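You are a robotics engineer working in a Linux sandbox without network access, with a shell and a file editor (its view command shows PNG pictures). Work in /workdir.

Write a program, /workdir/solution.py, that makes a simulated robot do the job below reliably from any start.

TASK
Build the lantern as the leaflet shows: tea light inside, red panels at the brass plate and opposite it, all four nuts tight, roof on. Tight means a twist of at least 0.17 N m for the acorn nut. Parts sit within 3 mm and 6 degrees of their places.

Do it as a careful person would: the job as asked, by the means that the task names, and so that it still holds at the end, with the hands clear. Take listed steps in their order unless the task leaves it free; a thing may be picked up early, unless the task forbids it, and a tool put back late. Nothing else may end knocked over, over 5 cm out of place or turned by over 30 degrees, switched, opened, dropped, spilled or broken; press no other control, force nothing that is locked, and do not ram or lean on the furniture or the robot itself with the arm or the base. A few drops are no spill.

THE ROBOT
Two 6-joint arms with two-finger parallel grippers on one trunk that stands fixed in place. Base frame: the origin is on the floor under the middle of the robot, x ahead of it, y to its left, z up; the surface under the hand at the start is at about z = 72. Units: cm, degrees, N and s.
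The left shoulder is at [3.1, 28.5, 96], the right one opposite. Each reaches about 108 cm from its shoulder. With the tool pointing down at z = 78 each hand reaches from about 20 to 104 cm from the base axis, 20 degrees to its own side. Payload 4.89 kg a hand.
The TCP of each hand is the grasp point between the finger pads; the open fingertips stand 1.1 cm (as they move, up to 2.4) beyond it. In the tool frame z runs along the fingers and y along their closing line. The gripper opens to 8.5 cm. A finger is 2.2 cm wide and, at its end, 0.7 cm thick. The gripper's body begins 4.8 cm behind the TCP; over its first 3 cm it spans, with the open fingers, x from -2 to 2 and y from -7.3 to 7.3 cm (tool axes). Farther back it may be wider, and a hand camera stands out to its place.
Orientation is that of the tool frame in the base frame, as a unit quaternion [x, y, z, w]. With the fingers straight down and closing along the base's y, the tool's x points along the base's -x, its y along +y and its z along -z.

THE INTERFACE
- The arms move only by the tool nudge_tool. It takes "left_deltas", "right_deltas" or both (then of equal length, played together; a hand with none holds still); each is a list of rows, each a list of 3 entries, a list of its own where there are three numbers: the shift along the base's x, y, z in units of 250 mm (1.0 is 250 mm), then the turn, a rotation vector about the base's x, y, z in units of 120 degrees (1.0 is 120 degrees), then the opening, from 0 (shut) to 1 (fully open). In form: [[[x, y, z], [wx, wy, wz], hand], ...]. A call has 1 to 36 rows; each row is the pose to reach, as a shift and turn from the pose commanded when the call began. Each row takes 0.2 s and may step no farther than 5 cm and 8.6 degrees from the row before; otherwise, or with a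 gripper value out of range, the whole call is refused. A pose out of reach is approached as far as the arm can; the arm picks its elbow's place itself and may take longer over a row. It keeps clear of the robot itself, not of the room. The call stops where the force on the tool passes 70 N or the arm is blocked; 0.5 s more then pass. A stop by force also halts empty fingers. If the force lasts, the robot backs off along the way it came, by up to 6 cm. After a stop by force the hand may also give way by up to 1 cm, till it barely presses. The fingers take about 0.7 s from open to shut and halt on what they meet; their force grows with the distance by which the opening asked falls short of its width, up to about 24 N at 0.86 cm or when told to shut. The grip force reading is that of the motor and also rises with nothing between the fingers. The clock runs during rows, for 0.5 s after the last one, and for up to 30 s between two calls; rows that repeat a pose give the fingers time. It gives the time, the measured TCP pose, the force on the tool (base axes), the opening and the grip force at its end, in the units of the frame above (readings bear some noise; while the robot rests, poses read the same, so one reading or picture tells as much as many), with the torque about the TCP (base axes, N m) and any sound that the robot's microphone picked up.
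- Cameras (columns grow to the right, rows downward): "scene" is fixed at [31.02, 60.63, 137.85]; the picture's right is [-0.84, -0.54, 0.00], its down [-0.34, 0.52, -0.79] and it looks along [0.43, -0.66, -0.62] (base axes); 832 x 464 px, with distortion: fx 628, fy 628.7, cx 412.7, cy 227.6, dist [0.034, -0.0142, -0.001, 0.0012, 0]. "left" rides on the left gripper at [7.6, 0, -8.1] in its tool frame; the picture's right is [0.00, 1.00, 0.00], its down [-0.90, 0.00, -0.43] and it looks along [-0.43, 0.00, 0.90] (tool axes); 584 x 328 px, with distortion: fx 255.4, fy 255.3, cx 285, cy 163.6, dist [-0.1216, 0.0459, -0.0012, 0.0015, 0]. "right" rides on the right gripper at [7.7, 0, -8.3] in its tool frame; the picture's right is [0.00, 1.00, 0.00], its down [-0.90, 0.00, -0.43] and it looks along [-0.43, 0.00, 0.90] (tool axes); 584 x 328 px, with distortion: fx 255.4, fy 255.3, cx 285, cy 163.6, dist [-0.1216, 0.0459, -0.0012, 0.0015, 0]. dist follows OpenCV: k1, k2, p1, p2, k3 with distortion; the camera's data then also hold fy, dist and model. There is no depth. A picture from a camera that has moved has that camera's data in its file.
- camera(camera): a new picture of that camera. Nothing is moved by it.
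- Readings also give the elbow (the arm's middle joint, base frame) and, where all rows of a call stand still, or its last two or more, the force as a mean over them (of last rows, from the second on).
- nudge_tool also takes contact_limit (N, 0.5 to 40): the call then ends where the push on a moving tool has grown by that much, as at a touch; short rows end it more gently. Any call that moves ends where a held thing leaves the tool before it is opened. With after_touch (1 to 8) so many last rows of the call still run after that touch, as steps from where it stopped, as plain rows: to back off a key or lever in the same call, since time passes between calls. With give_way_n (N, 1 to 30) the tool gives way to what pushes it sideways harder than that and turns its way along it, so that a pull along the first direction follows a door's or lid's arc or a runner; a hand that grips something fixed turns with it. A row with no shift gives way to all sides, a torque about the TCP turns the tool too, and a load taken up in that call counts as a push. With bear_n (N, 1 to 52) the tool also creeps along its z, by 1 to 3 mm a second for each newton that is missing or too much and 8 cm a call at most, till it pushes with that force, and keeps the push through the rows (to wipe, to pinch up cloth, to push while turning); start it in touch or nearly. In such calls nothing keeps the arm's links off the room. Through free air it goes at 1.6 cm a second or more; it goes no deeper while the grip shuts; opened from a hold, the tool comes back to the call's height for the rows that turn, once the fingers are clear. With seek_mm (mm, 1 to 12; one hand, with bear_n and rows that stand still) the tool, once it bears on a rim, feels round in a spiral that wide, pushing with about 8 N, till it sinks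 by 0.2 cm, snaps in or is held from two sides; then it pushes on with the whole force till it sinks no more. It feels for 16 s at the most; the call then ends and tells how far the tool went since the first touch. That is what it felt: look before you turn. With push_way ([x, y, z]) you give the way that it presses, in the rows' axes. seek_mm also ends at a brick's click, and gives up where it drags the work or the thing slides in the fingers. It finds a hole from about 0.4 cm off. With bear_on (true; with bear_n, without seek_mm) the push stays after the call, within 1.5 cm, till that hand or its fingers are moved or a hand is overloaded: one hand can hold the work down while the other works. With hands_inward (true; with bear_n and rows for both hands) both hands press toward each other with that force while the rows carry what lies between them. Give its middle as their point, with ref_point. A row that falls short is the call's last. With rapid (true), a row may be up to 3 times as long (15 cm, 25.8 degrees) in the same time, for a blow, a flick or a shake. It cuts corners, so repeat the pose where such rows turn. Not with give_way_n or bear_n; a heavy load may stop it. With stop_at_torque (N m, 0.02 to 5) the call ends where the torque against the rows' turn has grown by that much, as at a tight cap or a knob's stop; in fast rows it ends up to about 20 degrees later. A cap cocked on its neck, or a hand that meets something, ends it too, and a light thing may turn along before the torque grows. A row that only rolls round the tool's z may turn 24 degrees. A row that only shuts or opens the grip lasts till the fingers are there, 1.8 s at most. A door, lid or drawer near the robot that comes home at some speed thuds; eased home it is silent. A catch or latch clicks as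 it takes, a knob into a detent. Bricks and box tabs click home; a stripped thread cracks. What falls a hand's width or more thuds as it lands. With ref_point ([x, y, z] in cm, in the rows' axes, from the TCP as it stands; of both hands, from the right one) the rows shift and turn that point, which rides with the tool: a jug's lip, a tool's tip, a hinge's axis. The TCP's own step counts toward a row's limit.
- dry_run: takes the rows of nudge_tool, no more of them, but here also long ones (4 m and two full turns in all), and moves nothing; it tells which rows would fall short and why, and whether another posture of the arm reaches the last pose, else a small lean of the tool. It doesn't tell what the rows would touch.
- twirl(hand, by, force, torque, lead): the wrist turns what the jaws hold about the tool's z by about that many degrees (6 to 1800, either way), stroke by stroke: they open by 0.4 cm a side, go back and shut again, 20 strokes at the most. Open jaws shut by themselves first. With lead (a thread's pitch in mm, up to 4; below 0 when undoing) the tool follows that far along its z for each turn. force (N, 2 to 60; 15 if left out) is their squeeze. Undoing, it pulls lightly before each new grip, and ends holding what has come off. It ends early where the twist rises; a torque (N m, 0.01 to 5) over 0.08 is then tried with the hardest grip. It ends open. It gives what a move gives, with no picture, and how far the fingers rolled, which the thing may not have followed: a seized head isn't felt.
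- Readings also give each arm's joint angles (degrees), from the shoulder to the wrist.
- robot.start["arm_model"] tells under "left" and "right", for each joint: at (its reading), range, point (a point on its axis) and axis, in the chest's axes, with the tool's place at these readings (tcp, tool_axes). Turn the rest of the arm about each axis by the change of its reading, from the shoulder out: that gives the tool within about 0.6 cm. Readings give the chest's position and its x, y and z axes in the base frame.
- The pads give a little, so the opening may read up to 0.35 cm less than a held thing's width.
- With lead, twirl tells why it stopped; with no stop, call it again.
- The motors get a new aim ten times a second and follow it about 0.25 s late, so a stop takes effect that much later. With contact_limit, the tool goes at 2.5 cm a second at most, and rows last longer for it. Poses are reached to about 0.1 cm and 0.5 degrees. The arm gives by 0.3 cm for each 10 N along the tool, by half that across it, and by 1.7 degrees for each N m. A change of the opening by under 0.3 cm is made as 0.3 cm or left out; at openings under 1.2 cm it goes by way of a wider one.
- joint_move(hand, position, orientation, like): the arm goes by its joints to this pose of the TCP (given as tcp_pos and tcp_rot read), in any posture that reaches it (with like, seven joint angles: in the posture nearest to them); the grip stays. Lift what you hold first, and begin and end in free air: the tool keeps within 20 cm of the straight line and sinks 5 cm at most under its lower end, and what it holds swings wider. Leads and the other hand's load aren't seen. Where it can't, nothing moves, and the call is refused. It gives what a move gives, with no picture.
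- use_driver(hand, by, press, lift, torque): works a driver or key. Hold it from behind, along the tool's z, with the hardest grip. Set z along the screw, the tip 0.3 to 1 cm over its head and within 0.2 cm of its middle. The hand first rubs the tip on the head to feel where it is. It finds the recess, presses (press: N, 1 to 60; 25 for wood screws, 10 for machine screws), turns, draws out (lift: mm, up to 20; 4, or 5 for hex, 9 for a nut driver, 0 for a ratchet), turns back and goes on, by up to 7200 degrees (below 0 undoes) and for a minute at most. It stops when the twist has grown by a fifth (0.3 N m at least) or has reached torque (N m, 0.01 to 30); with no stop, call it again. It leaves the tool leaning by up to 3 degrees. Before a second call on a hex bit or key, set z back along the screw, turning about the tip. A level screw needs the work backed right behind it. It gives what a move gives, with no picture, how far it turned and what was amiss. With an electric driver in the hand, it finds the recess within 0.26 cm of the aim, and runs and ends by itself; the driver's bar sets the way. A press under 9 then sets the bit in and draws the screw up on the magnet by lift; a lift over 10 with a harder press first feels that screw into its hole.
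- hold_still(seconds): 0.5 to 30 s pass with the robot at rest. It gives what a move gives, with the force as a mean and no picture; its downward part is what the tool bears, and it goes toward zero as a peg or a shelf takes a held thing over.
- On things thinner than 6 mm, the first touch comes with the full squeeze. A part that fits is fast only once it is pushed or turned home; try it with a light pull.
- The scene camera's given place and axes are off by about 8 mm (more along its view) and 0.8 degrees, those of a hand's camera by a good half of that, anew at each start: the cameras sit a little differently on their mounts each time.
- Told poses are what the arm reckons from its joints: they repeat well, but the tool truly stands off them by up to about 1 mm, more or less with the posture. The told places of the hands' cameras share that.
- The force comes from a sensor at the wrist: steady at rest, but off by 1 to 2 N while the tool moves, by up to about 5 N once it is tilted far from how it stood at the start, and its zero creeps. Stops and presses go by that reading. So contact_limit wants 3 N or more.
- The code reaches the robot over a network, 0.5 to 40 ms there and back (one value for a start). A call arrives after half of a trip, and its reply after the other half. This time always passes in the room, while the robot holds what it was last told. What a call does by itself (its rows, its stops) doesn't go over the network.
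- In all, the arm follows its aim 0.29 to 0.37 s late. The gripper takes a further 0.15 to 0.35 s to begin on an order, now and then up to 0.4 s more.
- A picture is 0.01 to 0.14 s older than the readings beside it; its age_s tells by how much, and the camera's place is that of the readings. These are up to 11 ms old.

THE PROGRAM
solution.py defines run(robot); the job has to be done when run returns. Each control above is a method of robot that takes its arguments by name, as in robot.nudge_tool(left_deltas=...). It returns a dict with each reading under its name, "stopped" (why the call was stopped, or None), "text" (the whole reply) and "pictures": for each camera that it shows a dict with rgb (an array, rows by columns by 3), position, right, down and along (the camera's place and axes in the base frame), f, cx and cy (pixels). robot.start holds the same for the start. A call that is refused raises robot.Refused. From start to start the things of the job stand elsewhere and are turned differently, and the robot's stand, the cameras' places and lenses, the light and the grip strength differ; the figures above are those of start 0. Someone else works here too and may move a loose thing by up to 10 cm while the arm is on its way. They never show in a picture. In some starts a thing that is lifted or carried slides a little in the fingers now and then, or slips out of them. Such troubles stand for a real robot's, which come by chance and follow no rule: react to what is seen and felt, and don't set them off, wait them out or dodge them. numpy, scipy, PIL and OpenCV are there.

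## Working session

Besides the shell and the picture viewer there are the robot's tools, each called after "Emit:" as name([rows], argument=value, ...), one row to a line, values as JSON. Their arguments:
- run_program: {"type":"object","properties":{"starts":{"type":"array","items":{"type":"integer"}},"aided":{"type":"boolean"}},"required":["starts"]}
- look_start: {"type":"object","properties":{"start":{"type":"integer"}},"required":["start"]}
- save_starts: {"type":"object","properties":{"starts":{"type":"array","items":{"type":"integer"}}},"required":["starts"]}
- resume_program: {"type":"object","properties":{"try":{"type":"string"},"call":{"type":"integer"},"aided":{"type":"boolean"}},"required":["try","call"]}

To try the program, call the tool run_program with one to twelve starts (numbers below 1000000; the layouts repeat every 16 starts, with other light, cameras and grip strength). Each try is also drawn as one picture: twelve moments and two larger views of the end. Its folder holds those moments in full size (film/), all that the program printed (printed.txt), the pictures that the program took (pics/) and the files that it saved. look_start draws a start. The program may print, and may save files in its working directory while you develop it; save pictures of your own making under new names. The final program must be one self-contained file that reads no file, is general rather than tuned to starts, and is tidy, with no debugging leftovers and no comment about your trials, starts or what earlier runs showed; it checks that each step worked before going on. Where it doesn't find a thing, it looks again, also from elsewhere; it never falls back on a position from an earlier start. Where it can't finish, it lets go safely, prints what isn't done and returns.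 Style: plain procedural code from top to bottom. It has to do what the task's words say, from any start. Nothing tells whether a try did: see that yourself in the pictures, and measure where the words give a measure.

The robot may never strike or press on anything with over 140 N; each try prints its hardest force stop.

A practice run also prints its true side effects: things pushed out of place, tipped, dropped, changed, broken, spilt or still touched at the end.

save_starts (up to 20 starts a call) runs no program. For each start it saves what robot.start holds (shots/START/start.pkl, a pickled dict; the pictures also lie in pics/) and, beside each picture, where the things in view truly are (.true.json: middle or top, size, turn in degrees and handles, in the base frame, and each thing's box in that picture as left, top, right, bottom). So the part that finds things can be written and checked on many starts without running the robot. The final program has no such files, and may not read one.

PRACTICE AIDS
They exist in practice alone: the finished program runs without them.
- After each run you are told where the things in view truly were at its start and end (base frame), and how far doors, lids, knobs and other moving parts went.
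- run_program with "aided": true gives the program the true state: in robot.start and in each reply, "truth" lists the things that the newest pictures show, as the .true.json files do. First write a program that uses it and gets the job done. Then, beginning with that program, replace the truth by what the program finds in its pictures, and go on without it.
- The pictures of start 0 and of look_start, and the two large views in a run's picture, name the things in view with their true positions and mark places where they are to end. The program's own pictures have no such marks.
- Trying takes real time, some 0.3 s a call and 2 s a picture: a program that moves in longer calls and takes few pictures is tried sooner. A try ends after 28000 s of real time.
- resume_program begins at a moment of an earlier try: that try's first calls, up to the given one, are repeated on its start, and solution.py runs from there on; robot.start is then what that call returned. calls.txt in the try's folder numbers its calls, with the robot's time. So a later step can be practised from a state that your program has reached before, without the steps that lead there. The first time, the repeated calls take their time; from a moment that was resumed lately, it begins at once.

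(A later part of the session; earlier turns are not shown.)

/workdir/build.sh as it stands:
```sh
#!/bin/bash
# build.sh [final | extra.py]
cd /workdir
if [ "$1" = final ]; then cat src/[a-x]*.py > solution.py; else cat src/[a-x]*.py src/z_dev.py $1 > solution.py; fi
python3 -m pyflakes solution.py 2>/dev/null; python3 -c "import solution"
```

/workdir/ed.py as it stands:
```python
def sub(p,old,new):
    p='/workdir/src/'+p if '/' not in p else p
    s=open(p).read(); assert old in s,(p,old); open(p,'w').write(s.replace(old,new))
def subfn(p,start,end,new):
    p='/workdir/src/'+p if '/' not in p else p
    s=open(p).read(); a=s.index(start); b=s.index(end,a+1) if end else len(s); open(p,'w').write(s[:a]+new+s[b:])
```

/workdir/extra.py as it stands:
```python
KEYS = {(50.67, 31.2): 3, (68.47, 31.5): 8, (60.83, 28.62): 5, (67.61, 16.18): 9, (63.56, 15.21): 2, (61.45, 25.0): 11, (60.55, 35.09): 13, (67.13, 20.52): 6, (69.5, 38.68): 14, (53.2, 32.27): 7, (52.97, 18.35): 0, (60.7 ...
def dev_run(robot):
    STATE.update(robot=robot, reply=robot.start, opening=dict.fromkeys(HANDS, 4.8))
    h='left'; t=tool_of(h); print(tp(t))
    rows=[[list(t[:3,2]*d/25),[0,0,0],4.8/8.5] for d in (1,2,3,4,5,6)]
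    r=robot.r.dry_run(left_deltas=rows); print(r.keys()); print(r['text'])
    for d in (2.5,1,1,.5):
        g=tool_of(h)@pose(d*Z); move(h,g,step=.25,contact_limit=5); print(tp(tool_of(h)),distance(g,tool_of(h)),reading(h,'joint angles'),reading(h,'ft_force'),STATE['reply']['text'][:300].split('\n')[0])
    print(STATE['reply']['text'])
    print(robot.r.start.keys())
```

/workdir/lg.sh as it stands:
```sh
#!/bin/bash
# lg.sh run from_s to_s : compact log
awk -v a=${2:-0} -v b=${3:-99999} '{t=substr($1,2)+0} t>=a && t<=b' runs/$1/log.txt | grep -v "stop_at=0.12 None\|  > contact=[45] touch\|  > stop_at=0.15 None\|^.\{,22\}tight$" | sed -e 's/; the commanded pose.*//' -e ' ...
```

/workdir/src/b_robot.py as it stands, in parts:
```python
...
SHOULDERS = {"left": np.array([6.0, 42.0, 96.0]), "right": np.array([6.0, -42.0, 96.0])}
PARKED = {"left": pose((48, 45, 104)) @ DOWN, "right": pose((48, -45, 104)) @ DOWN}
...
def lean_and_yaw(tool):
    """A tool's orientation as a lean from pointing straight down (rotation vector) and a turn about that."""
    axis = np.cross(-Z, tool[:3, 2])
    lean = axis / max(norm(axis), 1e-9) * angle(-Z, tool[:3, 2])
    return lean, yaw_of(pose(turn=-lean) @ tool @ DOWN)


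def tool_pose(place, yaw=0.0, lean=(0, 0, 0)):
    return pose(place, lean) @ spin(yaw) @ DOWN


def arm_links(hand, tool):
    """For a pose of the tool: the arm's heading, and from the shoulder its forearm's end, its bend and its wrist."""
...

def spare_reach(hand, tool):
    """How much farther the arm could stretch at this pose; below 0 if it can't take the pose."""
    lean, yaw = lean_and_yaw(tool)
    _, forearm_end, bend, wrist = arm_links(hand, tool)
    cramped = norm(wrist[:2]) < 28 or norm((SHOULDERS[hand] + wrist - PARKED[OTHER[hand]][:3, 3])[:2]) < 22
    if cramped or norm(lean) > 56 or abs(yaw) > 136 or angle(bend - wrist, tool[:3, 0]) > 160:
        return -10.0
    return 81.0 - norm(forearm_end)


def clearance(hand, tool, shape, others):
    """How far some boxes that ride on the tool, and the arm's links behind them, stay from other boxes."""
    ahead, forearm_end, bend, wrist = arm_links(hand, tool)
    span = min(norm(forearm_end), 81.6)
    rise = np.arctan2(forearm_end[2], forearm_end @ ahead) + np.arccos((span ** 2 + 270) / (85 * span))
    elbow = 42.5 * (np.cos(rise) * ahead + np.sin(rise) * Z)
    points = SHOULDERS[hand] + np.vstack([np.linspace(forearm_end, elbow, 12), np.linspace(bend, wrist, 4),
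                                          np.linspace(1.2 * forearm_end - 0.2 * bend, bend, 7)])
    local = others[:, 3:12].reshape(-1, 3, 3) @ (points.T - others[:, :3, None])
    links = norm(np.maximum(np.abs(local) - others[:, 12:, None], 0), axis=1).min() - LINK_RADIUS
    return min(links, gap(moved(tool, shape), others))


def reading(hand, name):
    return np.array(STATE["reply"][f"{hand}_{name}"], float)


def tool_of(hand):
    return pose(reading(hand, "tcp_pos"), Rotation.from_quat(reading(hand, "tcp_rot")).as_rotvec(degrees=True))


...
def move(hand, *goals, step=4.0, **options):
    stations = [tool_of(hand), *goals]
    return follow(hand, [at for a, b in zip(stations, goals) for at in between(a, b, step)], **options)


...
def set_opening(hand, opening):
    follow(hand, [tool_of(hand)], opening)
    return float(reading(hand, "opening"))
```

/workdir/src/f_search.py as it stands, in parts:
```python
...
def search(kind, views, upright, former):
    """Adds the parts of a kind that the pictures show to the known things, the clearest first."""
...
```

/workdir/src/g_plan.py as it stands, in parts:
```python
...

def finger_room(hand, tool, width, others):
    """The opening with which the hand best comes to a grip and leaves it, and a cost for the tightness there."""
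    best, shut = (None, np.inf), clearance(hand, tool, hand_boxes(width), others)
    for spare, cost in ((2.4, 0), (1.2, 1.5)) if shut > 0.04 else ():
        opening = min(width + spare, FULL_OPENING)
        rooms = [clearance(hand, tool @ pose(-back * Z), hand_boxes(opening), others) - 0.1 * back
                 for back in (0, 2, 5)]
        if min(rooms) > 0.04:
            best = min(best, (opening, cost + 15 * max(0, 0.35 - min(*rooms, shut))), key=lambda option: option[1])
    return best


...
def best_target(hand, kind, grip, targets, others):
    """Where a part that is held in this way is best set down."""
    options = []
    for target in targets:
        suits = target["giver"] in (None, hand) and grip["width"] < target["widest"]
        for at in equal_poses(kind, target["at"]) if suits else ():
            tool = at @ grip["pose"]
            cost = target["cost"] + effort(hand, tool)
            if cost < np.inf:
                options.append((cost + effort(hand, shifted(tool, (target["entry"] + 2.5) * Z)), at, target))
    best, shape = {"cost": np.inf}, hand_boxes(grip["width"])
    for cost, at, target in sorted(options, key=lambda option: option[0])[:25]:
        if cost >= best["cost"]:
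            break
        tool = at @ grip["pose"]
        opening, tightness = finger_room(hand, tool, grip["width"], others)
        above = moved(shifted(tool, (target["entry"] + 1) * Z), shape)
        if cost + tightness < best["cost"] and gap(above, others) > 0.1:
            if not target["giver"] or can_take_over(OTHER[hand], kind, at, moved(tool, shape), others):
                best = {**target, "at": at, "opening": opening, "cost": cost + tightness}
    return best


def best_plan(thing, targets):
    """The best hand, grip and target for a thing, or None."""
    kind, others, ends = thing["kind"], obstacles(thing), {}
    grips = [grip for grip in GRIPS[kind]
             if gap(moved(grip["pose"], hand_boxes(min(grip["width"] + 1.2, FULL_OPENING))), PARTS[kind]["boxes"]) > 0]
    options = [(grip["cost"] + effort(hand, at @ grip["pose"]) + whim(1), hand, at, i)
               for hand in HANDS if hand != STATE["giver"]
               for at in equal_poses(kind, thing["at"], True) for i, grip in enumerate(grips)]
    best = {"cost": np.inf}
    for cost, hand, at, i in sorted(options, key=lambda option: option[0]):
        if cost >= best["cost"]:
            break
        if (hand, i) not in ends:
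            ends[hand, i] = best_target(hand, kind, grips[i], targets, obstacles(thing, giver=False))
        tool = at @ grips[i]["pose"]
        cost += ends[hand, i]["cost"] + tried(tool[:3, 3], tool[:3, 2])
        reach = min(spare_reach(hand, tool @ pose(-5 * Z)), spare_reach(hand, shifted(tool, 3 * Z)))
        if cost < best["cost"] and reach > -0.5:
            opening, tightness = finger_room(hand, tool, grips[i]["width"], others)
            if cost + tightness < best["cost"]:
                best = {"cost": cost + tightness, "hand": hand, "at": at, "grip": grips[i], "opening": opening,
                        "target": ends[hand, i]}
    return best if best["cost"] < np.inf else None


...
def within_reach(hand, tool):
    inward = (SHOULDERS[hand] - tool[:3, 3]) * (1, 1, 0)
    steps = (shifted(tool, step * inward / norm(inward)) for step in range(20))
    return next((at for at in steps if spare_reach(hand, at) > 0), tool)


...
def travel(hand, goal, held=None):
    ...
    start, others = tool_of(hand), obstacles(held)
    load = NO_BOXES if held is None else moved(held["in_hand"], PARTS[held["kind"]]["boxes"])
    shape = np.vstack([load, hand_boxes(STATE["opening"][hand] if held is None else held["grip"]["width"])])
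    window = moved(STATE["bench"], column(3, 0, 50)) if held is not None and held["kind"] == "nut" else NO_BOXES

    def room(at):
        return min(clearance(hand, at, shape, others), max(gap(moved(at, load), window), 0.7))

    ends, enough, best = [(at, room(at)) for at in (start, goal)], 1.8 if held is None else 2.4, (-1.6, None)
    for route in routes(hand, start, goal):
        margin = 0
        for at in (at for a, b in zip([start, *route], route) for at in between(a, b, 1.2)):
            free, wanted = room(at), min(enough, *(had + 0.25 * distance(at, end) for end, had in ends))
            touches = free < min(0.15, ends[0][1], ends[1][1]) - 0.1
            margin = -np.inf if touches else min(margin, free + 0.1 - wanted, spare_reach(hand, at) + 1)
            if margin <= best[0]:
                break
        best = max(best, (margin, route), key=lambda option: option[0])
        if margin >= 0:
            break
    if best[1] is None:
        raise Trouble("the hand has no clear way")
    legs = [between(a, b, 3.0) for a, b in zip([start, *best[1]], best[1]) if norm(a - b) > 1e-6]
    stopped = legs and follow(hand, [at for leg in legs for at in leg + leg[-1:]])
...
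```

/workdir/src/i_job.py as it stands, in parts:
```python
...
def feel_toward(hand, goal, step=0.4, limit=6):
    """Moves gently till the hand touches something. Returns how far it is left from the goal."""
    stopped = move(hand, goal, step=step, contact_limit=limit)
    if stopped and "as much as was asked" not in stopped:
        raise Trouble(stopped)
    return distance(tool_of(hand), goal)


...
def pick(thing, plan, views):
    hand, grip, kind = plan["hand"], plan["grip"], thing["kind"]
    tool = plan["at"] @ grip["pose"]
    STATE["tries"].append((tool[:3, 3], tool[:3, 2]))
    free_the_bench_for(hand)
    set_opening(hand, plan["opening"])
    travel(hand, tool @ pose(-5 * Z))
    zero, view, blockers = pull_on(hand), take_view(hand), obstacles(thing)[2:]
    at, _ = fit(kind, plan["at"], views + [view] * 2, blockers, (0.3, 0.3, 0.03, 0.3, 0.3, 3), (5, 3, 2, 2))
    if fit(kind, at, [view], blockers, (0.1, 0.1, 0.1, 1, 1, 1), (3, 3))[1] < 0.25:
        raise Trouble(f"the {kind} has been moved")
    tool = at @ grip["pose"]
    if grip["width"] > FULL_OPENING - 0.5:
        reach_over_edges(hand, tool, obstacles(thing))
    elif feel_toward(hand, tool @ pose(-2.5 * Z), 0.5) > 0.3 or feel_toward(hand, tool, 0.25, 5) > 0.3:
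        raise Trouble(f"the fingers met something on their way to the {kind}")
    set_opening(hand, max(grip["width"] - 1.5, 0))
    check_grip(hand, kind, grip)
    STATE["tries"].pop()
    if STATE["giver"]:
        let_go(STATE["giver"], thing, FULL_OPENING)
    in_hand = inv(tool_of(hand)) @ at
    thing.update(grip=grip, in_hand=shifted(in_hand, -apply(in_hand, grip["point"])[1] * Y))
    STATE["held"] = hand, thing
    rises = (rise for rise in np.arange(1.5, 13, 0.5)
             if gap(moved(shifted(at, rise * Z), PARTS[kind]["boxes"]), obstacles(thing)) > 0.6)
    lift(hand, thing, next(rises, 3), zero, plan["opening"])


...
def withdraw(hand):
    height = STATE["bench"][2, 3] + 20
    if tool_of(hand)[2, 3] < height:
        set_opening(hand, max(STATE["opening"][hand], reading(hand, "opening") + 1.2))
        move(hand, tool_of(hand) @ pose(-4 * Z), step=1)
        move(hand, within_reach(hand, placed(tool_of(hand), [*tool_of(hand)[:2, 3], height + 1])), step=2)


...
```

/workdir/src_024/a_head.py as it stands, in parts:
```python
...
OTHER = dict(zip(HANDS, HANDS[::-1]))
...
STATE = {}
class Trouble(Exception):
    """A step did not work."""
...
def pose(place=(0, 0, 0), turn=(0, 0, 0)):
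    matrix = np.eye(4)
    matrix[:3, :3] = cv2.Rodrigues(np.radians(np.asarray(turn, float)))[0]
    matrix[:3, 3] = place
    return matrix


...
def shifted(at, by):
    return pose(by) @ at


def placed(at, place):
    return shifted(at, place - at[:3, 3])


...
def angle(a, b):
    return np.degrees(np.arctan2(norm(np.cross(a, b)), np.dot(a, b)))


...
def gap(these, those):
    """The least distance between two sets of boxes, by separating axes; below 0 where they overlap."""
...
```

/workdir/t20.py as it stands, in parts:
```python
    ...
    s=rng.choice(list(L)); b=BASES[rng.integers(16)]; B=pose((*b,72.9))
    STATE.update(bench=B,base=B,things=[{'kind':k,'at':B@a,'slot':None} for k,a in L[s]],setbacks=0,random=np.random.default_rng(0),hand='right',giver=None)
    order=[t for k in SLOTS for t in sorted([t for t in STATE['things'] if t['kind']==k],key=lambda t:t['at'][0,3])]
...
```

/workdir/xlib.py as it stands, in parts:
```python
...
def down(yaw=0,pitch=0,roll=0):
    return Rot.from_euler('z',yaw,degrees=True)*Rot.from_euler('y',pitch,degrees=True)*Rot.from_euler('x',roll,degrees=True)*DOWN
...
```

```bash
cd /workdir; for s in 1 66 69 78 76; do echo == $s; grep "survey " runs/025_start$s/log.txt | grep -v TROUBLE | python3 -c "
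import sys,re
for l in sys.stdin: print(l.split(']')[0], re.search(r'missing \[[^]]*\]',l).group(0), re.findall(r'red panel (\[[^]]*\] t\d+)',l))
" | cut -c1-130; done; grep -B3 -A3 "roof is stuck" runs/025_start75/log.txt | cut -c1-220; grep -B3 -A3 "not between" runs/025_start70/log.txt | cut -c1-220
```

```text
== 1
[89s c61 v29 missing [] ['[64.  33.4 77.4] t0', '[76.1 33.4 77.4] t0']
[427s c222 v66 missing [] ['[76.1 33.4 77.4] t0', '[49.1 12.7 72.2] t90']
[543s c268 v79 missing [] ['[76.1 33.4 77.4] t0', '[70.  21.  74.5] t90']
[686s c329 v93 missing [] ['[76.1 33.4 77.4] t0', '[49.  12.5 72.2] t90']
[867s c400 v118 missing ['red panel'] ['[49.  12.5 72.4] t90']
[1058s c472 v143 missing ['red panel'] ['[64.  23.4 74.6] t89']
[1196s c533 v157 missing [] ['[49.1 12.6 72.2] t90', '[64.1 23.8 74.3] t89']
[1290s c570 v170 missing [] ['[49.  12.6 72.2] t90', '[63.6 24.8 74.2] t89']
== 66
[88s c61 v29 missing [] ['[63.9 18.3 77.3] t0', '[76.  18.3 77.3] t0']
[426s c224 v66 missing [] ['[76.  18.3 77.3] t0', '[48.9 -2.5 72.1] t90']
[572s c288 v80 missing [] ['[76.  18.3 77.3] t0', '[48.9 -2.4 72.2] t90']
[749s c359 v105 missing ['red panel'] ['[49.  -2.5 72.4] t90']
[951s c433 v130 missing ['red panel'] ['[63.9  4.7 74.4] t89']
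[1129s c496 v155 missing ['red panel'] ['[63.5  4.  74.3] t86']
[1296s c557 v180 missing ['red panel'] ['[63.6  3.8 74.3] t89']
[1387s c592 v193 missing [] ['[62.9  3.9 74.3] t89', '[63.9  5.3 74.4] t91']
[1580s c680 v211 missing [] ['[63.9  5.3 74.4] t90', '[48.5 -2.4 72.2] t90']
== 69
[90s c61 v29 missing [] ['[74.1 33.3 77.4] t0', '[86.1 33.3 77.4] t0']
[434s c222 v66 missing [] ['[86.1 33.3 77.4] t0', '[59.1 13.  72.2] t90']
[546s c266 v79 missing [] ['[86.1 33.3 77.4] t0', '[50.8 19.7 72.2] t90']
[650s c311 v92 missing [] ['[50.8 19.8 72.2] t90', '[59.2 12.5 72.2] t90']
[768s c357 v105 missing [] ['[50.8 19.7 72.2] t90', '[86.2 23.2 74.4] t89']
[913s c420 v119 missing [] ['[86.2 23.2 74.4] t89', '[59.2 12.5 72.2] t90']
[1010s c457 v132 missing [] ['[59.2 12.5 72.2] t90', '[86.8 23.1 74.5] t89']
[1110s c492 v144 missing [] ['[59.2 12.5 72.2] t90', '[86.9 23.2 74.5] t89']
[1212s c531 v157 missing [] ['[86.9 23.2 74.5] t89', '[55.6  7.1 72.2] t90']
[1413s c603 v182 missing [] ['[87.1 20.8 75.3] t102', '[86.9 23.3 74.3] t90']
[1561s c666 v196 missing [] ['[86.8 23.2 74.5] t89', '[58.6 12.1 72.2] t90']
== 78
[87s c61 v29 missing [] ['[74.  33.4 77.3] t0', '[86.1 33.3 77.3] t0']
[422s c222 v66 missing [] ['[86.  33.3 77.3] t0', '[58.9 12.5 72.1] t90']
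[566s c285 v80 missing [] ['[86.  33.3 77.3] t0', '[58.8 12.5 72.1] t90']
[746s c356 v105 missing ['red panel'] ['[59.  12.9 72.5] t91']
[865s c402 v118 missing [] ['[58.8 12.5 72.1] t90', '[80.  20.5 74.4] t90']
[1011s c465 v132 missing [] ['[80.  20.5 74.4] t90', '[58.6 12.3 72.1] t90']
[1108s c503 v145 missing [] ['[58.6 12.3 72.2] t90', '[80.  20.  74.3] t90']
[1204s c540 v158 missing [] ['[58.6 12.3 72.1] t90', '[80.1 19.7 74.3] t90']
[1321s c587 v171 missing [] ['[80.1 19.7 74.3] t90', '[74.  22.9 74.8] t72']
[1461s c650 v185 missing [] ['[80.1 19.7 74.3] t90', '[59.  12.5 72.1] t90']
[1560s c686 v198 missing [] ['[58.9 12.5 72.1] t90', '[80.3 19.9 74.3] t90']
== 76
[92s c61 v29 missing [] ['[79.1 33.3 77.4] t0', '[91.1 33.3 77.4] t0']
[435s c223 v66 missing [] ['[91.1 33.3 77.4] t0', '[63.9 12.8 72.2] t90']
[554s c269 v79 missing [] ['[91.1 33.3 77.4] t0', '[86.5 21.2 74.7] t79']
[706s c332 v93 missing [] ['[91.1 33.3 77.4] t0', '[63.6 12.7 72.2] t90']
[892s c403 v118 missing ['red panel'] ['[63.6 12.5 72.4] t90']
[1096s c475 v143 missing ['red panel'] ['[91.2 24.  74.5] t90']
[1274s c540 v168 missing ['red panel'] ['[91.2 24.6 74.3] t105']
[1452s c601 v192 missing ['red panel'] ['[91.  24.2 74.4] t106']
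[1632s c662 v216 missing ['red panel'] ['[90.7 23.7 74.5] t108']
[981s c471 v137] survey 27s missing [] roof [64.2 -7.  75.8] t38; red panel [64.  28.2 77.3] t0; red panel [76.  28.2 77.3] t0; green panel [70.  28.2 77.3] t0; green panel [82.  28.2 77.2] t3; tea light [ 62.2 -15.6  73
[1015s c475 v139] inspected roof right q 0.82 [64.05 -7.87 76.86] tilt 38 yaw 87.5 err [-0.05 -0.07  0.26] true tilt 38 yaw -92.0 slot None
[1015s c475 v139] plan 0.4s left cost 8.8 w 1.75 o 4.2/4.2 [63.96 -9.79 79.28] yaw -2 lean [38. -2.] -> slot 0  [70.97  1.68 89.49] yaw -0 lean [0. 0.]
[1054s c490 v140] TROUBLE the roof is stuck < lift < pick < advance < build < run
[1092s c515 v150] survey 24s missing [] roof [64.1 -7.  75.7] t37; red panel [64.  28.2 77.3] t0; red panel [76.  28.2 77.3] t0; green panel [70.  28.2 77.3] t0; green panel [82.  28.2 77.2] t3; tea light [ 62.2 -15.6  7
[1124s c519 v152] inspected roof right q 0.84 [64.01 -7.85 76.86] tilt 38 yaw 88.4 err [ 0.01 -0.05  0.26] true tilt 38 yaw -91.0 slot None
[1124s c519 v152] plan 0.3s right cost 8.3 w 1.75 o 4.2/4.2 [63.96 -9.74 79.31] yaw 88 lean [38. -1.] -> slot 0  [70.97  1.68 89.49] yaw -0 lean [0. 0.]
[91s c61 v29] survey 51s missing [] frame [ 83.1 -25.2  74.5] t0; roof [ 64.7 -29.6  74.4] t1; red panel [69.1 28.2 77.5] t1; red panel [81.1 28.2 77.3] t0; green panel [87.  28.1 77.3] t0; green panel [75.1 28.2 77.3] t
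[129s c65 v31] inspected tea light right q 0.93 [ 58.34 -17.82  73.95] tilt 1 yaw 2.2 err [ 0.14 -0.02  0.15] true tilt 0 yaw 108.0 slot None
[129s c65 v31] plan 2.6s right cost 6.8 w 3.7 o 6.1/6.1 [ 58.34 -17.8   75.51] yaw -0 lean [-1. -0.] -> slot 0  [76.05  1.67 77.46] yaw -0 lean [ 0. -0.]
[143s c72 v32] TROUBLE the tea light is not between the fingers < check_grip < pick < advance < build < run
[185s c98 v42] survey 65s missing [] frame [ 83.1 -25.2  74.5] t0; roof [ 64.7 -29.6  74.4] t0; red panel [69.1 28.2 77.4] t0; red panel [81.1 28.2 77.3] t0; green panel [87.  28.1 77.3] t0; green panel [75.1 28.2 77.3] 
[224s c102 v44] inspected tea light right q 0.89 [ 61.06 -12.92  73.98] tilt 1 yaw 2.2 err [0.06 0.08 0.18] true tilt 0 yaw 108.0 slot None
[224s c102 v44] plan 2.1s right cost 7.6 w 3.7 o 6.1/6.1 [ 61.07 -12.9   75.54] yaw 45 lean [-1.  0.] -> slot 0  [76.05  1.67 77.46] yaw -0 lean [ 0. -0.]
```

```bash
cd /workdir; for s in 69 78; do echo == $s; ./lg.sh 025_start$s 860 | grep -v "survey\|lined" | sed -e 's/-> slot.*//' -e 's/ true tilt [0-9]*//' -e 's/ slot None//' -e 's/red panel//' -e 's/ T \[.*//' | grep -B4 "not between\|nudged" | cut -c1-150; done
```

```text
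== 69
[870s c394 v109] TROUBLE dev dump
[955s c425 v121] inspected  left q 0.94 [86.17 23.25 74.45] tilt 90 err [0.07 0.05 0.15]
[955s c425 v121] plan 2.9s left cost 34.4 w 7.9020547955207405 o 8.5/8.5 [86.12 23.24 74.62] yaw 7 lean [2. -18.] 
[970s c432 v122] > the held thing left the tool [86.16 23.17 75.15] yaw 6 lean [3. -18.] F [-3.4 1.6 10.6]
[970s c432 v122] TROUBLE the  is not between the fingers
[1052s c462 v134] inspected  left q 0.94 [86.78 23.1 74.42] tilt 90 err [0.08 0 0.02]
[1052s c462 v134] NO PLAN
[1052s c462 v134] nudge left [80.58 23.1 76.74] yaw 0 [3. 0 0.] False 0.3s
[1070s c466 v134] > contact=3.5 touch [83.29 23.11 76.75] yaw -0 F [0.6 -0.3 1.6]
[1071s c467 v134] TROUBLE the  had to be nudged into the open
--
[1149s c497 v146] plan 9.6s left cost 30.9 w 8.3 o 8.5/8.5 [59.22 13.95 73.24] yaw 91 
[1169s c503 v147] > contact=3 touch [58.72 13.93 73.69] yaw 90 lean [0 -7.] F [-0.3 0.3 1.4]
[1171s c505 v147] over edges [59.44 13.97 73.17] yaw 91 planned [59.24 14. 73.25] yaw 90 F [0.1 0.3 0.4]
[1173s c506 v147] > the held thing left the tool [59.54 13.98 73.8] yaw 91 F [1.1 1.1 2.9]
[1173s c506 v147] TROUBLE the  is not between the fingers
--
[1517s c640 v186] TROUBLE dev dump
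[1602s c671 v198] inspected  left q 0.94 [86.84 23.2 74.41] tilt 90 err [0.14 0.1 0.01]
[1602s c671 v198] NO PLAN
[1602s c671 v198] nudge left [92.55 26.5 75.78] yaw -90 [-2.6 -1.5 0] False 0.2s
[1624s c676 v198] TROUBLE the  had to be nudged into the open
== 78
[1072s c479 v135] > the held thing left the tool [79.96 20.46 75.2] yaw -17 lean [-6. -18.] F [-1.2 1. -0.3]
[1072s c479 v135] TROUBLE stopped in row 3 (left hand): the held thing left the tool
[1148s c508 v147] inspected  left q 0.93 [80. 19.99 74.23] tilt 90 err [0 0.09 -0.07]
[1148s c508 v147] plan 4.6s left cost 36.9 w 7.9020547955207405 o 8.5/8.5 [81.13 19.74 74.69] yaw -27 lean [-14. -30.] 
[1166s c515 v148] TROUBLE the  is not between the fingers
--
[1410s c619 v175] picked o 0.29 grip 22.0
[1420s c624 v175] TROUBLE dev dump
[1502s c655 v187] inspected  left q 0.92 [80.08 19.74 74.23] tilt 90 err [-0.02 0.14 0.03]
[1502s c655 v187] plan 4.3s left cost 40.4 w 7.9020547955207405 o 8.5/8.5 [79.82 19.88 74.68] yaw -30 lean [-16. -29.] 
[1522s c662 v188] TROUBLE the  is not between the fingers
[1600s c691 v200] inspected  left q 0.94 [80.35 19.88 74.32] tilt 90 err [-0.05 0.08 0.02]
[1600s c691 v200] NO PLAN
[1600s c691 v200] nudge left [86.95 19.88 76.64] yaw -45 [-10. 0 0.] False 0.3s
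[1627s c695 v200] > contact=3.5 touch [77.47 19.89 76.7] yaw -45 lean [-1. 0] F [-0.3 0.6 -0.3]
[1628s c696 v200] TROUBLE the  had to be nudged into the open
```

```bash
cd /workdir; cat > e.py <<'E'
from ed import *
subfn('b_robot.py','def spare_reach(','def clearance(','''def spare_reach(hand, tool):
    """How much farther the arm could stretch, fold or bend at this pose; below 0 if it can't take the pose."""
    lean, yaw = lean_and_yaw(tool)
    _, forearm_end, bend, wrist = arm_links(hand, tool)
    to_other_arm = norm((SHOULDERS[hand] + wrist - PARKED[OTHER[hand]][:3, 3])[:2])
    spare_turn = min(56 - norm(lean), 136 - abs(yaw), 160 - angle(bend - wrist, tool[:3, 0]))
    return min(81 - norm(forearm_end), norm(wrist[:2]) - 28, to_other_arm - 22, spare_turn / 2)


''')
sub('g_plan.py','''        if cost + tightness < best["cost"] and gap(above, others) > 0.1:
''','''        if cost + tightness < best["cost"] and gap(above, others) > 0.1 and can_back_off(hand, tool):
''')
sub('g_plan.py','''def finger_room(''','''def can_back_off(hand, tool):
    return min(spare_reach(hand, tool @ pose(-5 * Z)), spare_reach(hand, shifted(tool, 3 * Z))) > -0.5


def finger_room(''')
sub('g_plan.py','''        reach = min(spare_reach(hand, tool @ pose(-5 * Z)), spare_reach(hand, shifted(tool, 3 * Z)))
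        if cost < best["cost"] and reach > -0.5:
''','''        if cost < best["cost"] and can_back_off(hand, tool):
''')
sub('g_plan.py','''    ends, enough, best = [(at, room(at)) for at in (start, goal)], 1.8 if held is None else 2.4, (-1.6, None)
''','''    ends, enough = [(at, room(at)) for at in (start, goal)], 1.8 if held is None else 2.4
    least_reach, best = min(spare_reach(hand, start), 0) - 1, (-1.6, None)
''')
sub('g_plan.py','''spare_reach(hand, at) + 1)
''','''spare_reach(hand, at) - least_reach)
''')
sub('i_job.py','''    height = STATE["bench"][2, 3] + 20
    if tool_of(hand)[2, 3] < height:
        set_opening(hand, max(STATE["opening"][hand], reading(hand, "opening") + 1.2))
        move(hand, tool_of(hand) @ pose(-4 * Z), step=1)
        move(hand, within_reach(hand, placed(tool_of(hand), [*tool_of(hand)[:2, 3], height + 1])), step=2)
''','''    """Brings a hand up clear of the bench, and points it straight down."""
    height = STATE["bench"][2, 3] + 20
    if tool_of(hand)[2, 3] < height:
        set_opening(hand, max(STATE["opening"][hand], reading(hand, "opening") + 1.2))
        move(hand, tool_of(hand) @ pose(-4 * Z), step=1)
        move(hand, within_reach(hand, placed(tool_of(hand), [*tool_of(hand)[:2, 3], height + 1])), step=2)
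    move(hand, within_reach(hand, tool_pose(tool_of(hand)[:3, 3], np.clip(lean_and_yaw(tool_of(hand))[1], -90, 90))))
''')
sub('i_job.py','''        raise Trouble(f"the fingers met something on their way to the {kind}")
    set_opening''','''        raise Trouble(f"the fingers met something on their way to the {kind}")
    elif "panel" in kind and grip["width"] > 1:
        feel_toward(hand, tool @ pose(0.45 * Z), 0.12, 3)
        move(hand, tool_of(hand) @ pose(-0.15 * Z))
    set_opening''')
E
python3 e.py; ./build.sh final; awk 'length>120{print FILENAME": "FNR": "$0}' src/[a-x]*.py; sed -n '/^def pick/,/^def nudge/p' src/i_job.py; sed -n '/^def within_reach/,/^def routes/p' src/g_plan.py
```

```text
def pick(thing, plan, views):
    hand, grip, kind = plan["hand"], plan["grip"], thing["kind"]
    tool = plan["at"] @ grip["pose"]
    STATE["tries"].append((tool[:3, 3], tool[:3, 2]))
    free_the_bench_for(hand)
    set_opening(hand, plan["opening"])
    travel(hand, tool @ pose(-5 * Z))
    zero, view, blockers = pull_on(hand), take_view(hand), obstacles(thing)[2:]
    at, _ = fit(kind, plan["at"], views + [view] * 2, blockers, (0.3, 0.3, 0.03, 0.3, 0.3, 3), (5, 3, 2, 2))
    if fit(kind, at, [view], blockers, (0.1, 0.1, 0.1, 1, 1, 1), (3, 3))[1] < 0.25:
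        raise Trouble(f"the {kind} has been moved")
    tool = at @ grip["pose"]
    if grip["width"] > FULL_OPENING - 0.5:
        reach_over_edges(hand, tool, obstacles(thing))
    elif feel_toward(hand, tool @ pose(-2.5 * Z), 0.5) > 0.3 or feel_toward(hand, tool, 0.25, 5) > 0.3:
        raise Trouble(f"the fingers met something on their way to the {kind}")
    elif "panel" in kind and grip["width"] > 1:
        feel_toward(hand, tool @ pose(0.45 * Z), 0.12, 3)
        move(hand, tool_of(hand) @ pose(-0.15 * Z))
    set_opening(hand, max(grip["width"] - 1.5, 0))
    check_grip(hand, kind, grip)
    STATE["tries"].pop()
    if STATE["giver"]:
        let_go(STATE["giver"], thing, FULL_OPENING)
    in_hand = inv(tool_of(hand)) @ at
    thing.update(grip=grip, in_hand=shifted(in_hand, -apply(in_hand, grip["point"])[1] * Y))
    STATE["held"] = hand, thing
    rises = (rise for rise in np.arange(1.5, 13, 0.5)
             if gap(moved(shifted(at, rise * Z), PARTS[kind]["boxes"]), obstacles(thing)) > 0.6)
    lift(hand, thing, next(rises, 3), zero, plan["opening"])


def nudge(thing):
def within_reach(hand, tool):
    inward = (SHOULDERS[hand] - tool[:3, 3]) * (1, 1, 0)
    steps = (shifted(tool, step * inward / norm(inward)) for step in range(20))
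    return next((at for at in steps if spare_reach(hand, at) > 0), tool)


def routes(hand, start, goal):
```

```bash
cd /workdir; sed -i "s/hand='right',giver=None)/hand='right',giver=None,tries=[])/" t20.py; (timeout 200 python3 t20.py 5 25 > mc3.txt &) ; timeout 200 python3 t20.py 6 25 | cut -c1-110; sleep 5; cut -c1-110 mc3.txt | grep -v "^OK"; wc -l mc3.txt
```

```text
OK 0 green panel #7 L8 B(81, 6.8) at [-0.1  9.7  2. ] t90 z-axis [-0.2 -1. ]: l23H r11 6s
OK 1 post #2 L8 B(71, 1.8) at [-9.5  4.8  1. ] t90 z-axis [0.3 1. ]: l16 l17 6s
OK 2 post #2 L4 B(71, 1.8) at [-12.1  12.6   1. ] t90 z-axis [-0.2  1. ]: l11 l17 4s
OK 3 nut #13 L12 B(71, 1.8) at [ 6.2 -8.   1.2] t123 z-axis [-0.4  0.8]: r18 r16 r6 r5 61s
OK 4 nut #11 L4 B(71, 6.8) at [ 2.2 -6.5  3. ] t90 z-axis [-1.   0.2]: l21 l14 l4 l4 83s
OK 5 nut #13 L13 B(71, -8.2) at [ 4.7 -9.6  1.2] t90 z-axis [-0.3 -1. ]: r15 r4 r4 10s
OK 6 post #3 L7 B(76, 1.8) at [-1.7 11.8  1. ] t90 z-axis [0.9 0.3]: l12 l18 4s
25 mc3.txt
```

```bash
cd /workdir; ./build.sh final; cp solution.py final_026.py; cp -r src src_026; grep -n "DEV\|log(" solution.py; wc -l solution.py
```

```text
419:        red, green, blue = np.log((view["rgb"] + 6) / (STATE["pine"][view["hand"]] + 6)).transpose(2, 0, 1)
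1039:    warm, yellow = np.log(pixels[:, 0] / pixels[:, 1]), np.log(pixels[:, 1] / pixels[:, 2])
1537 solution.py
```

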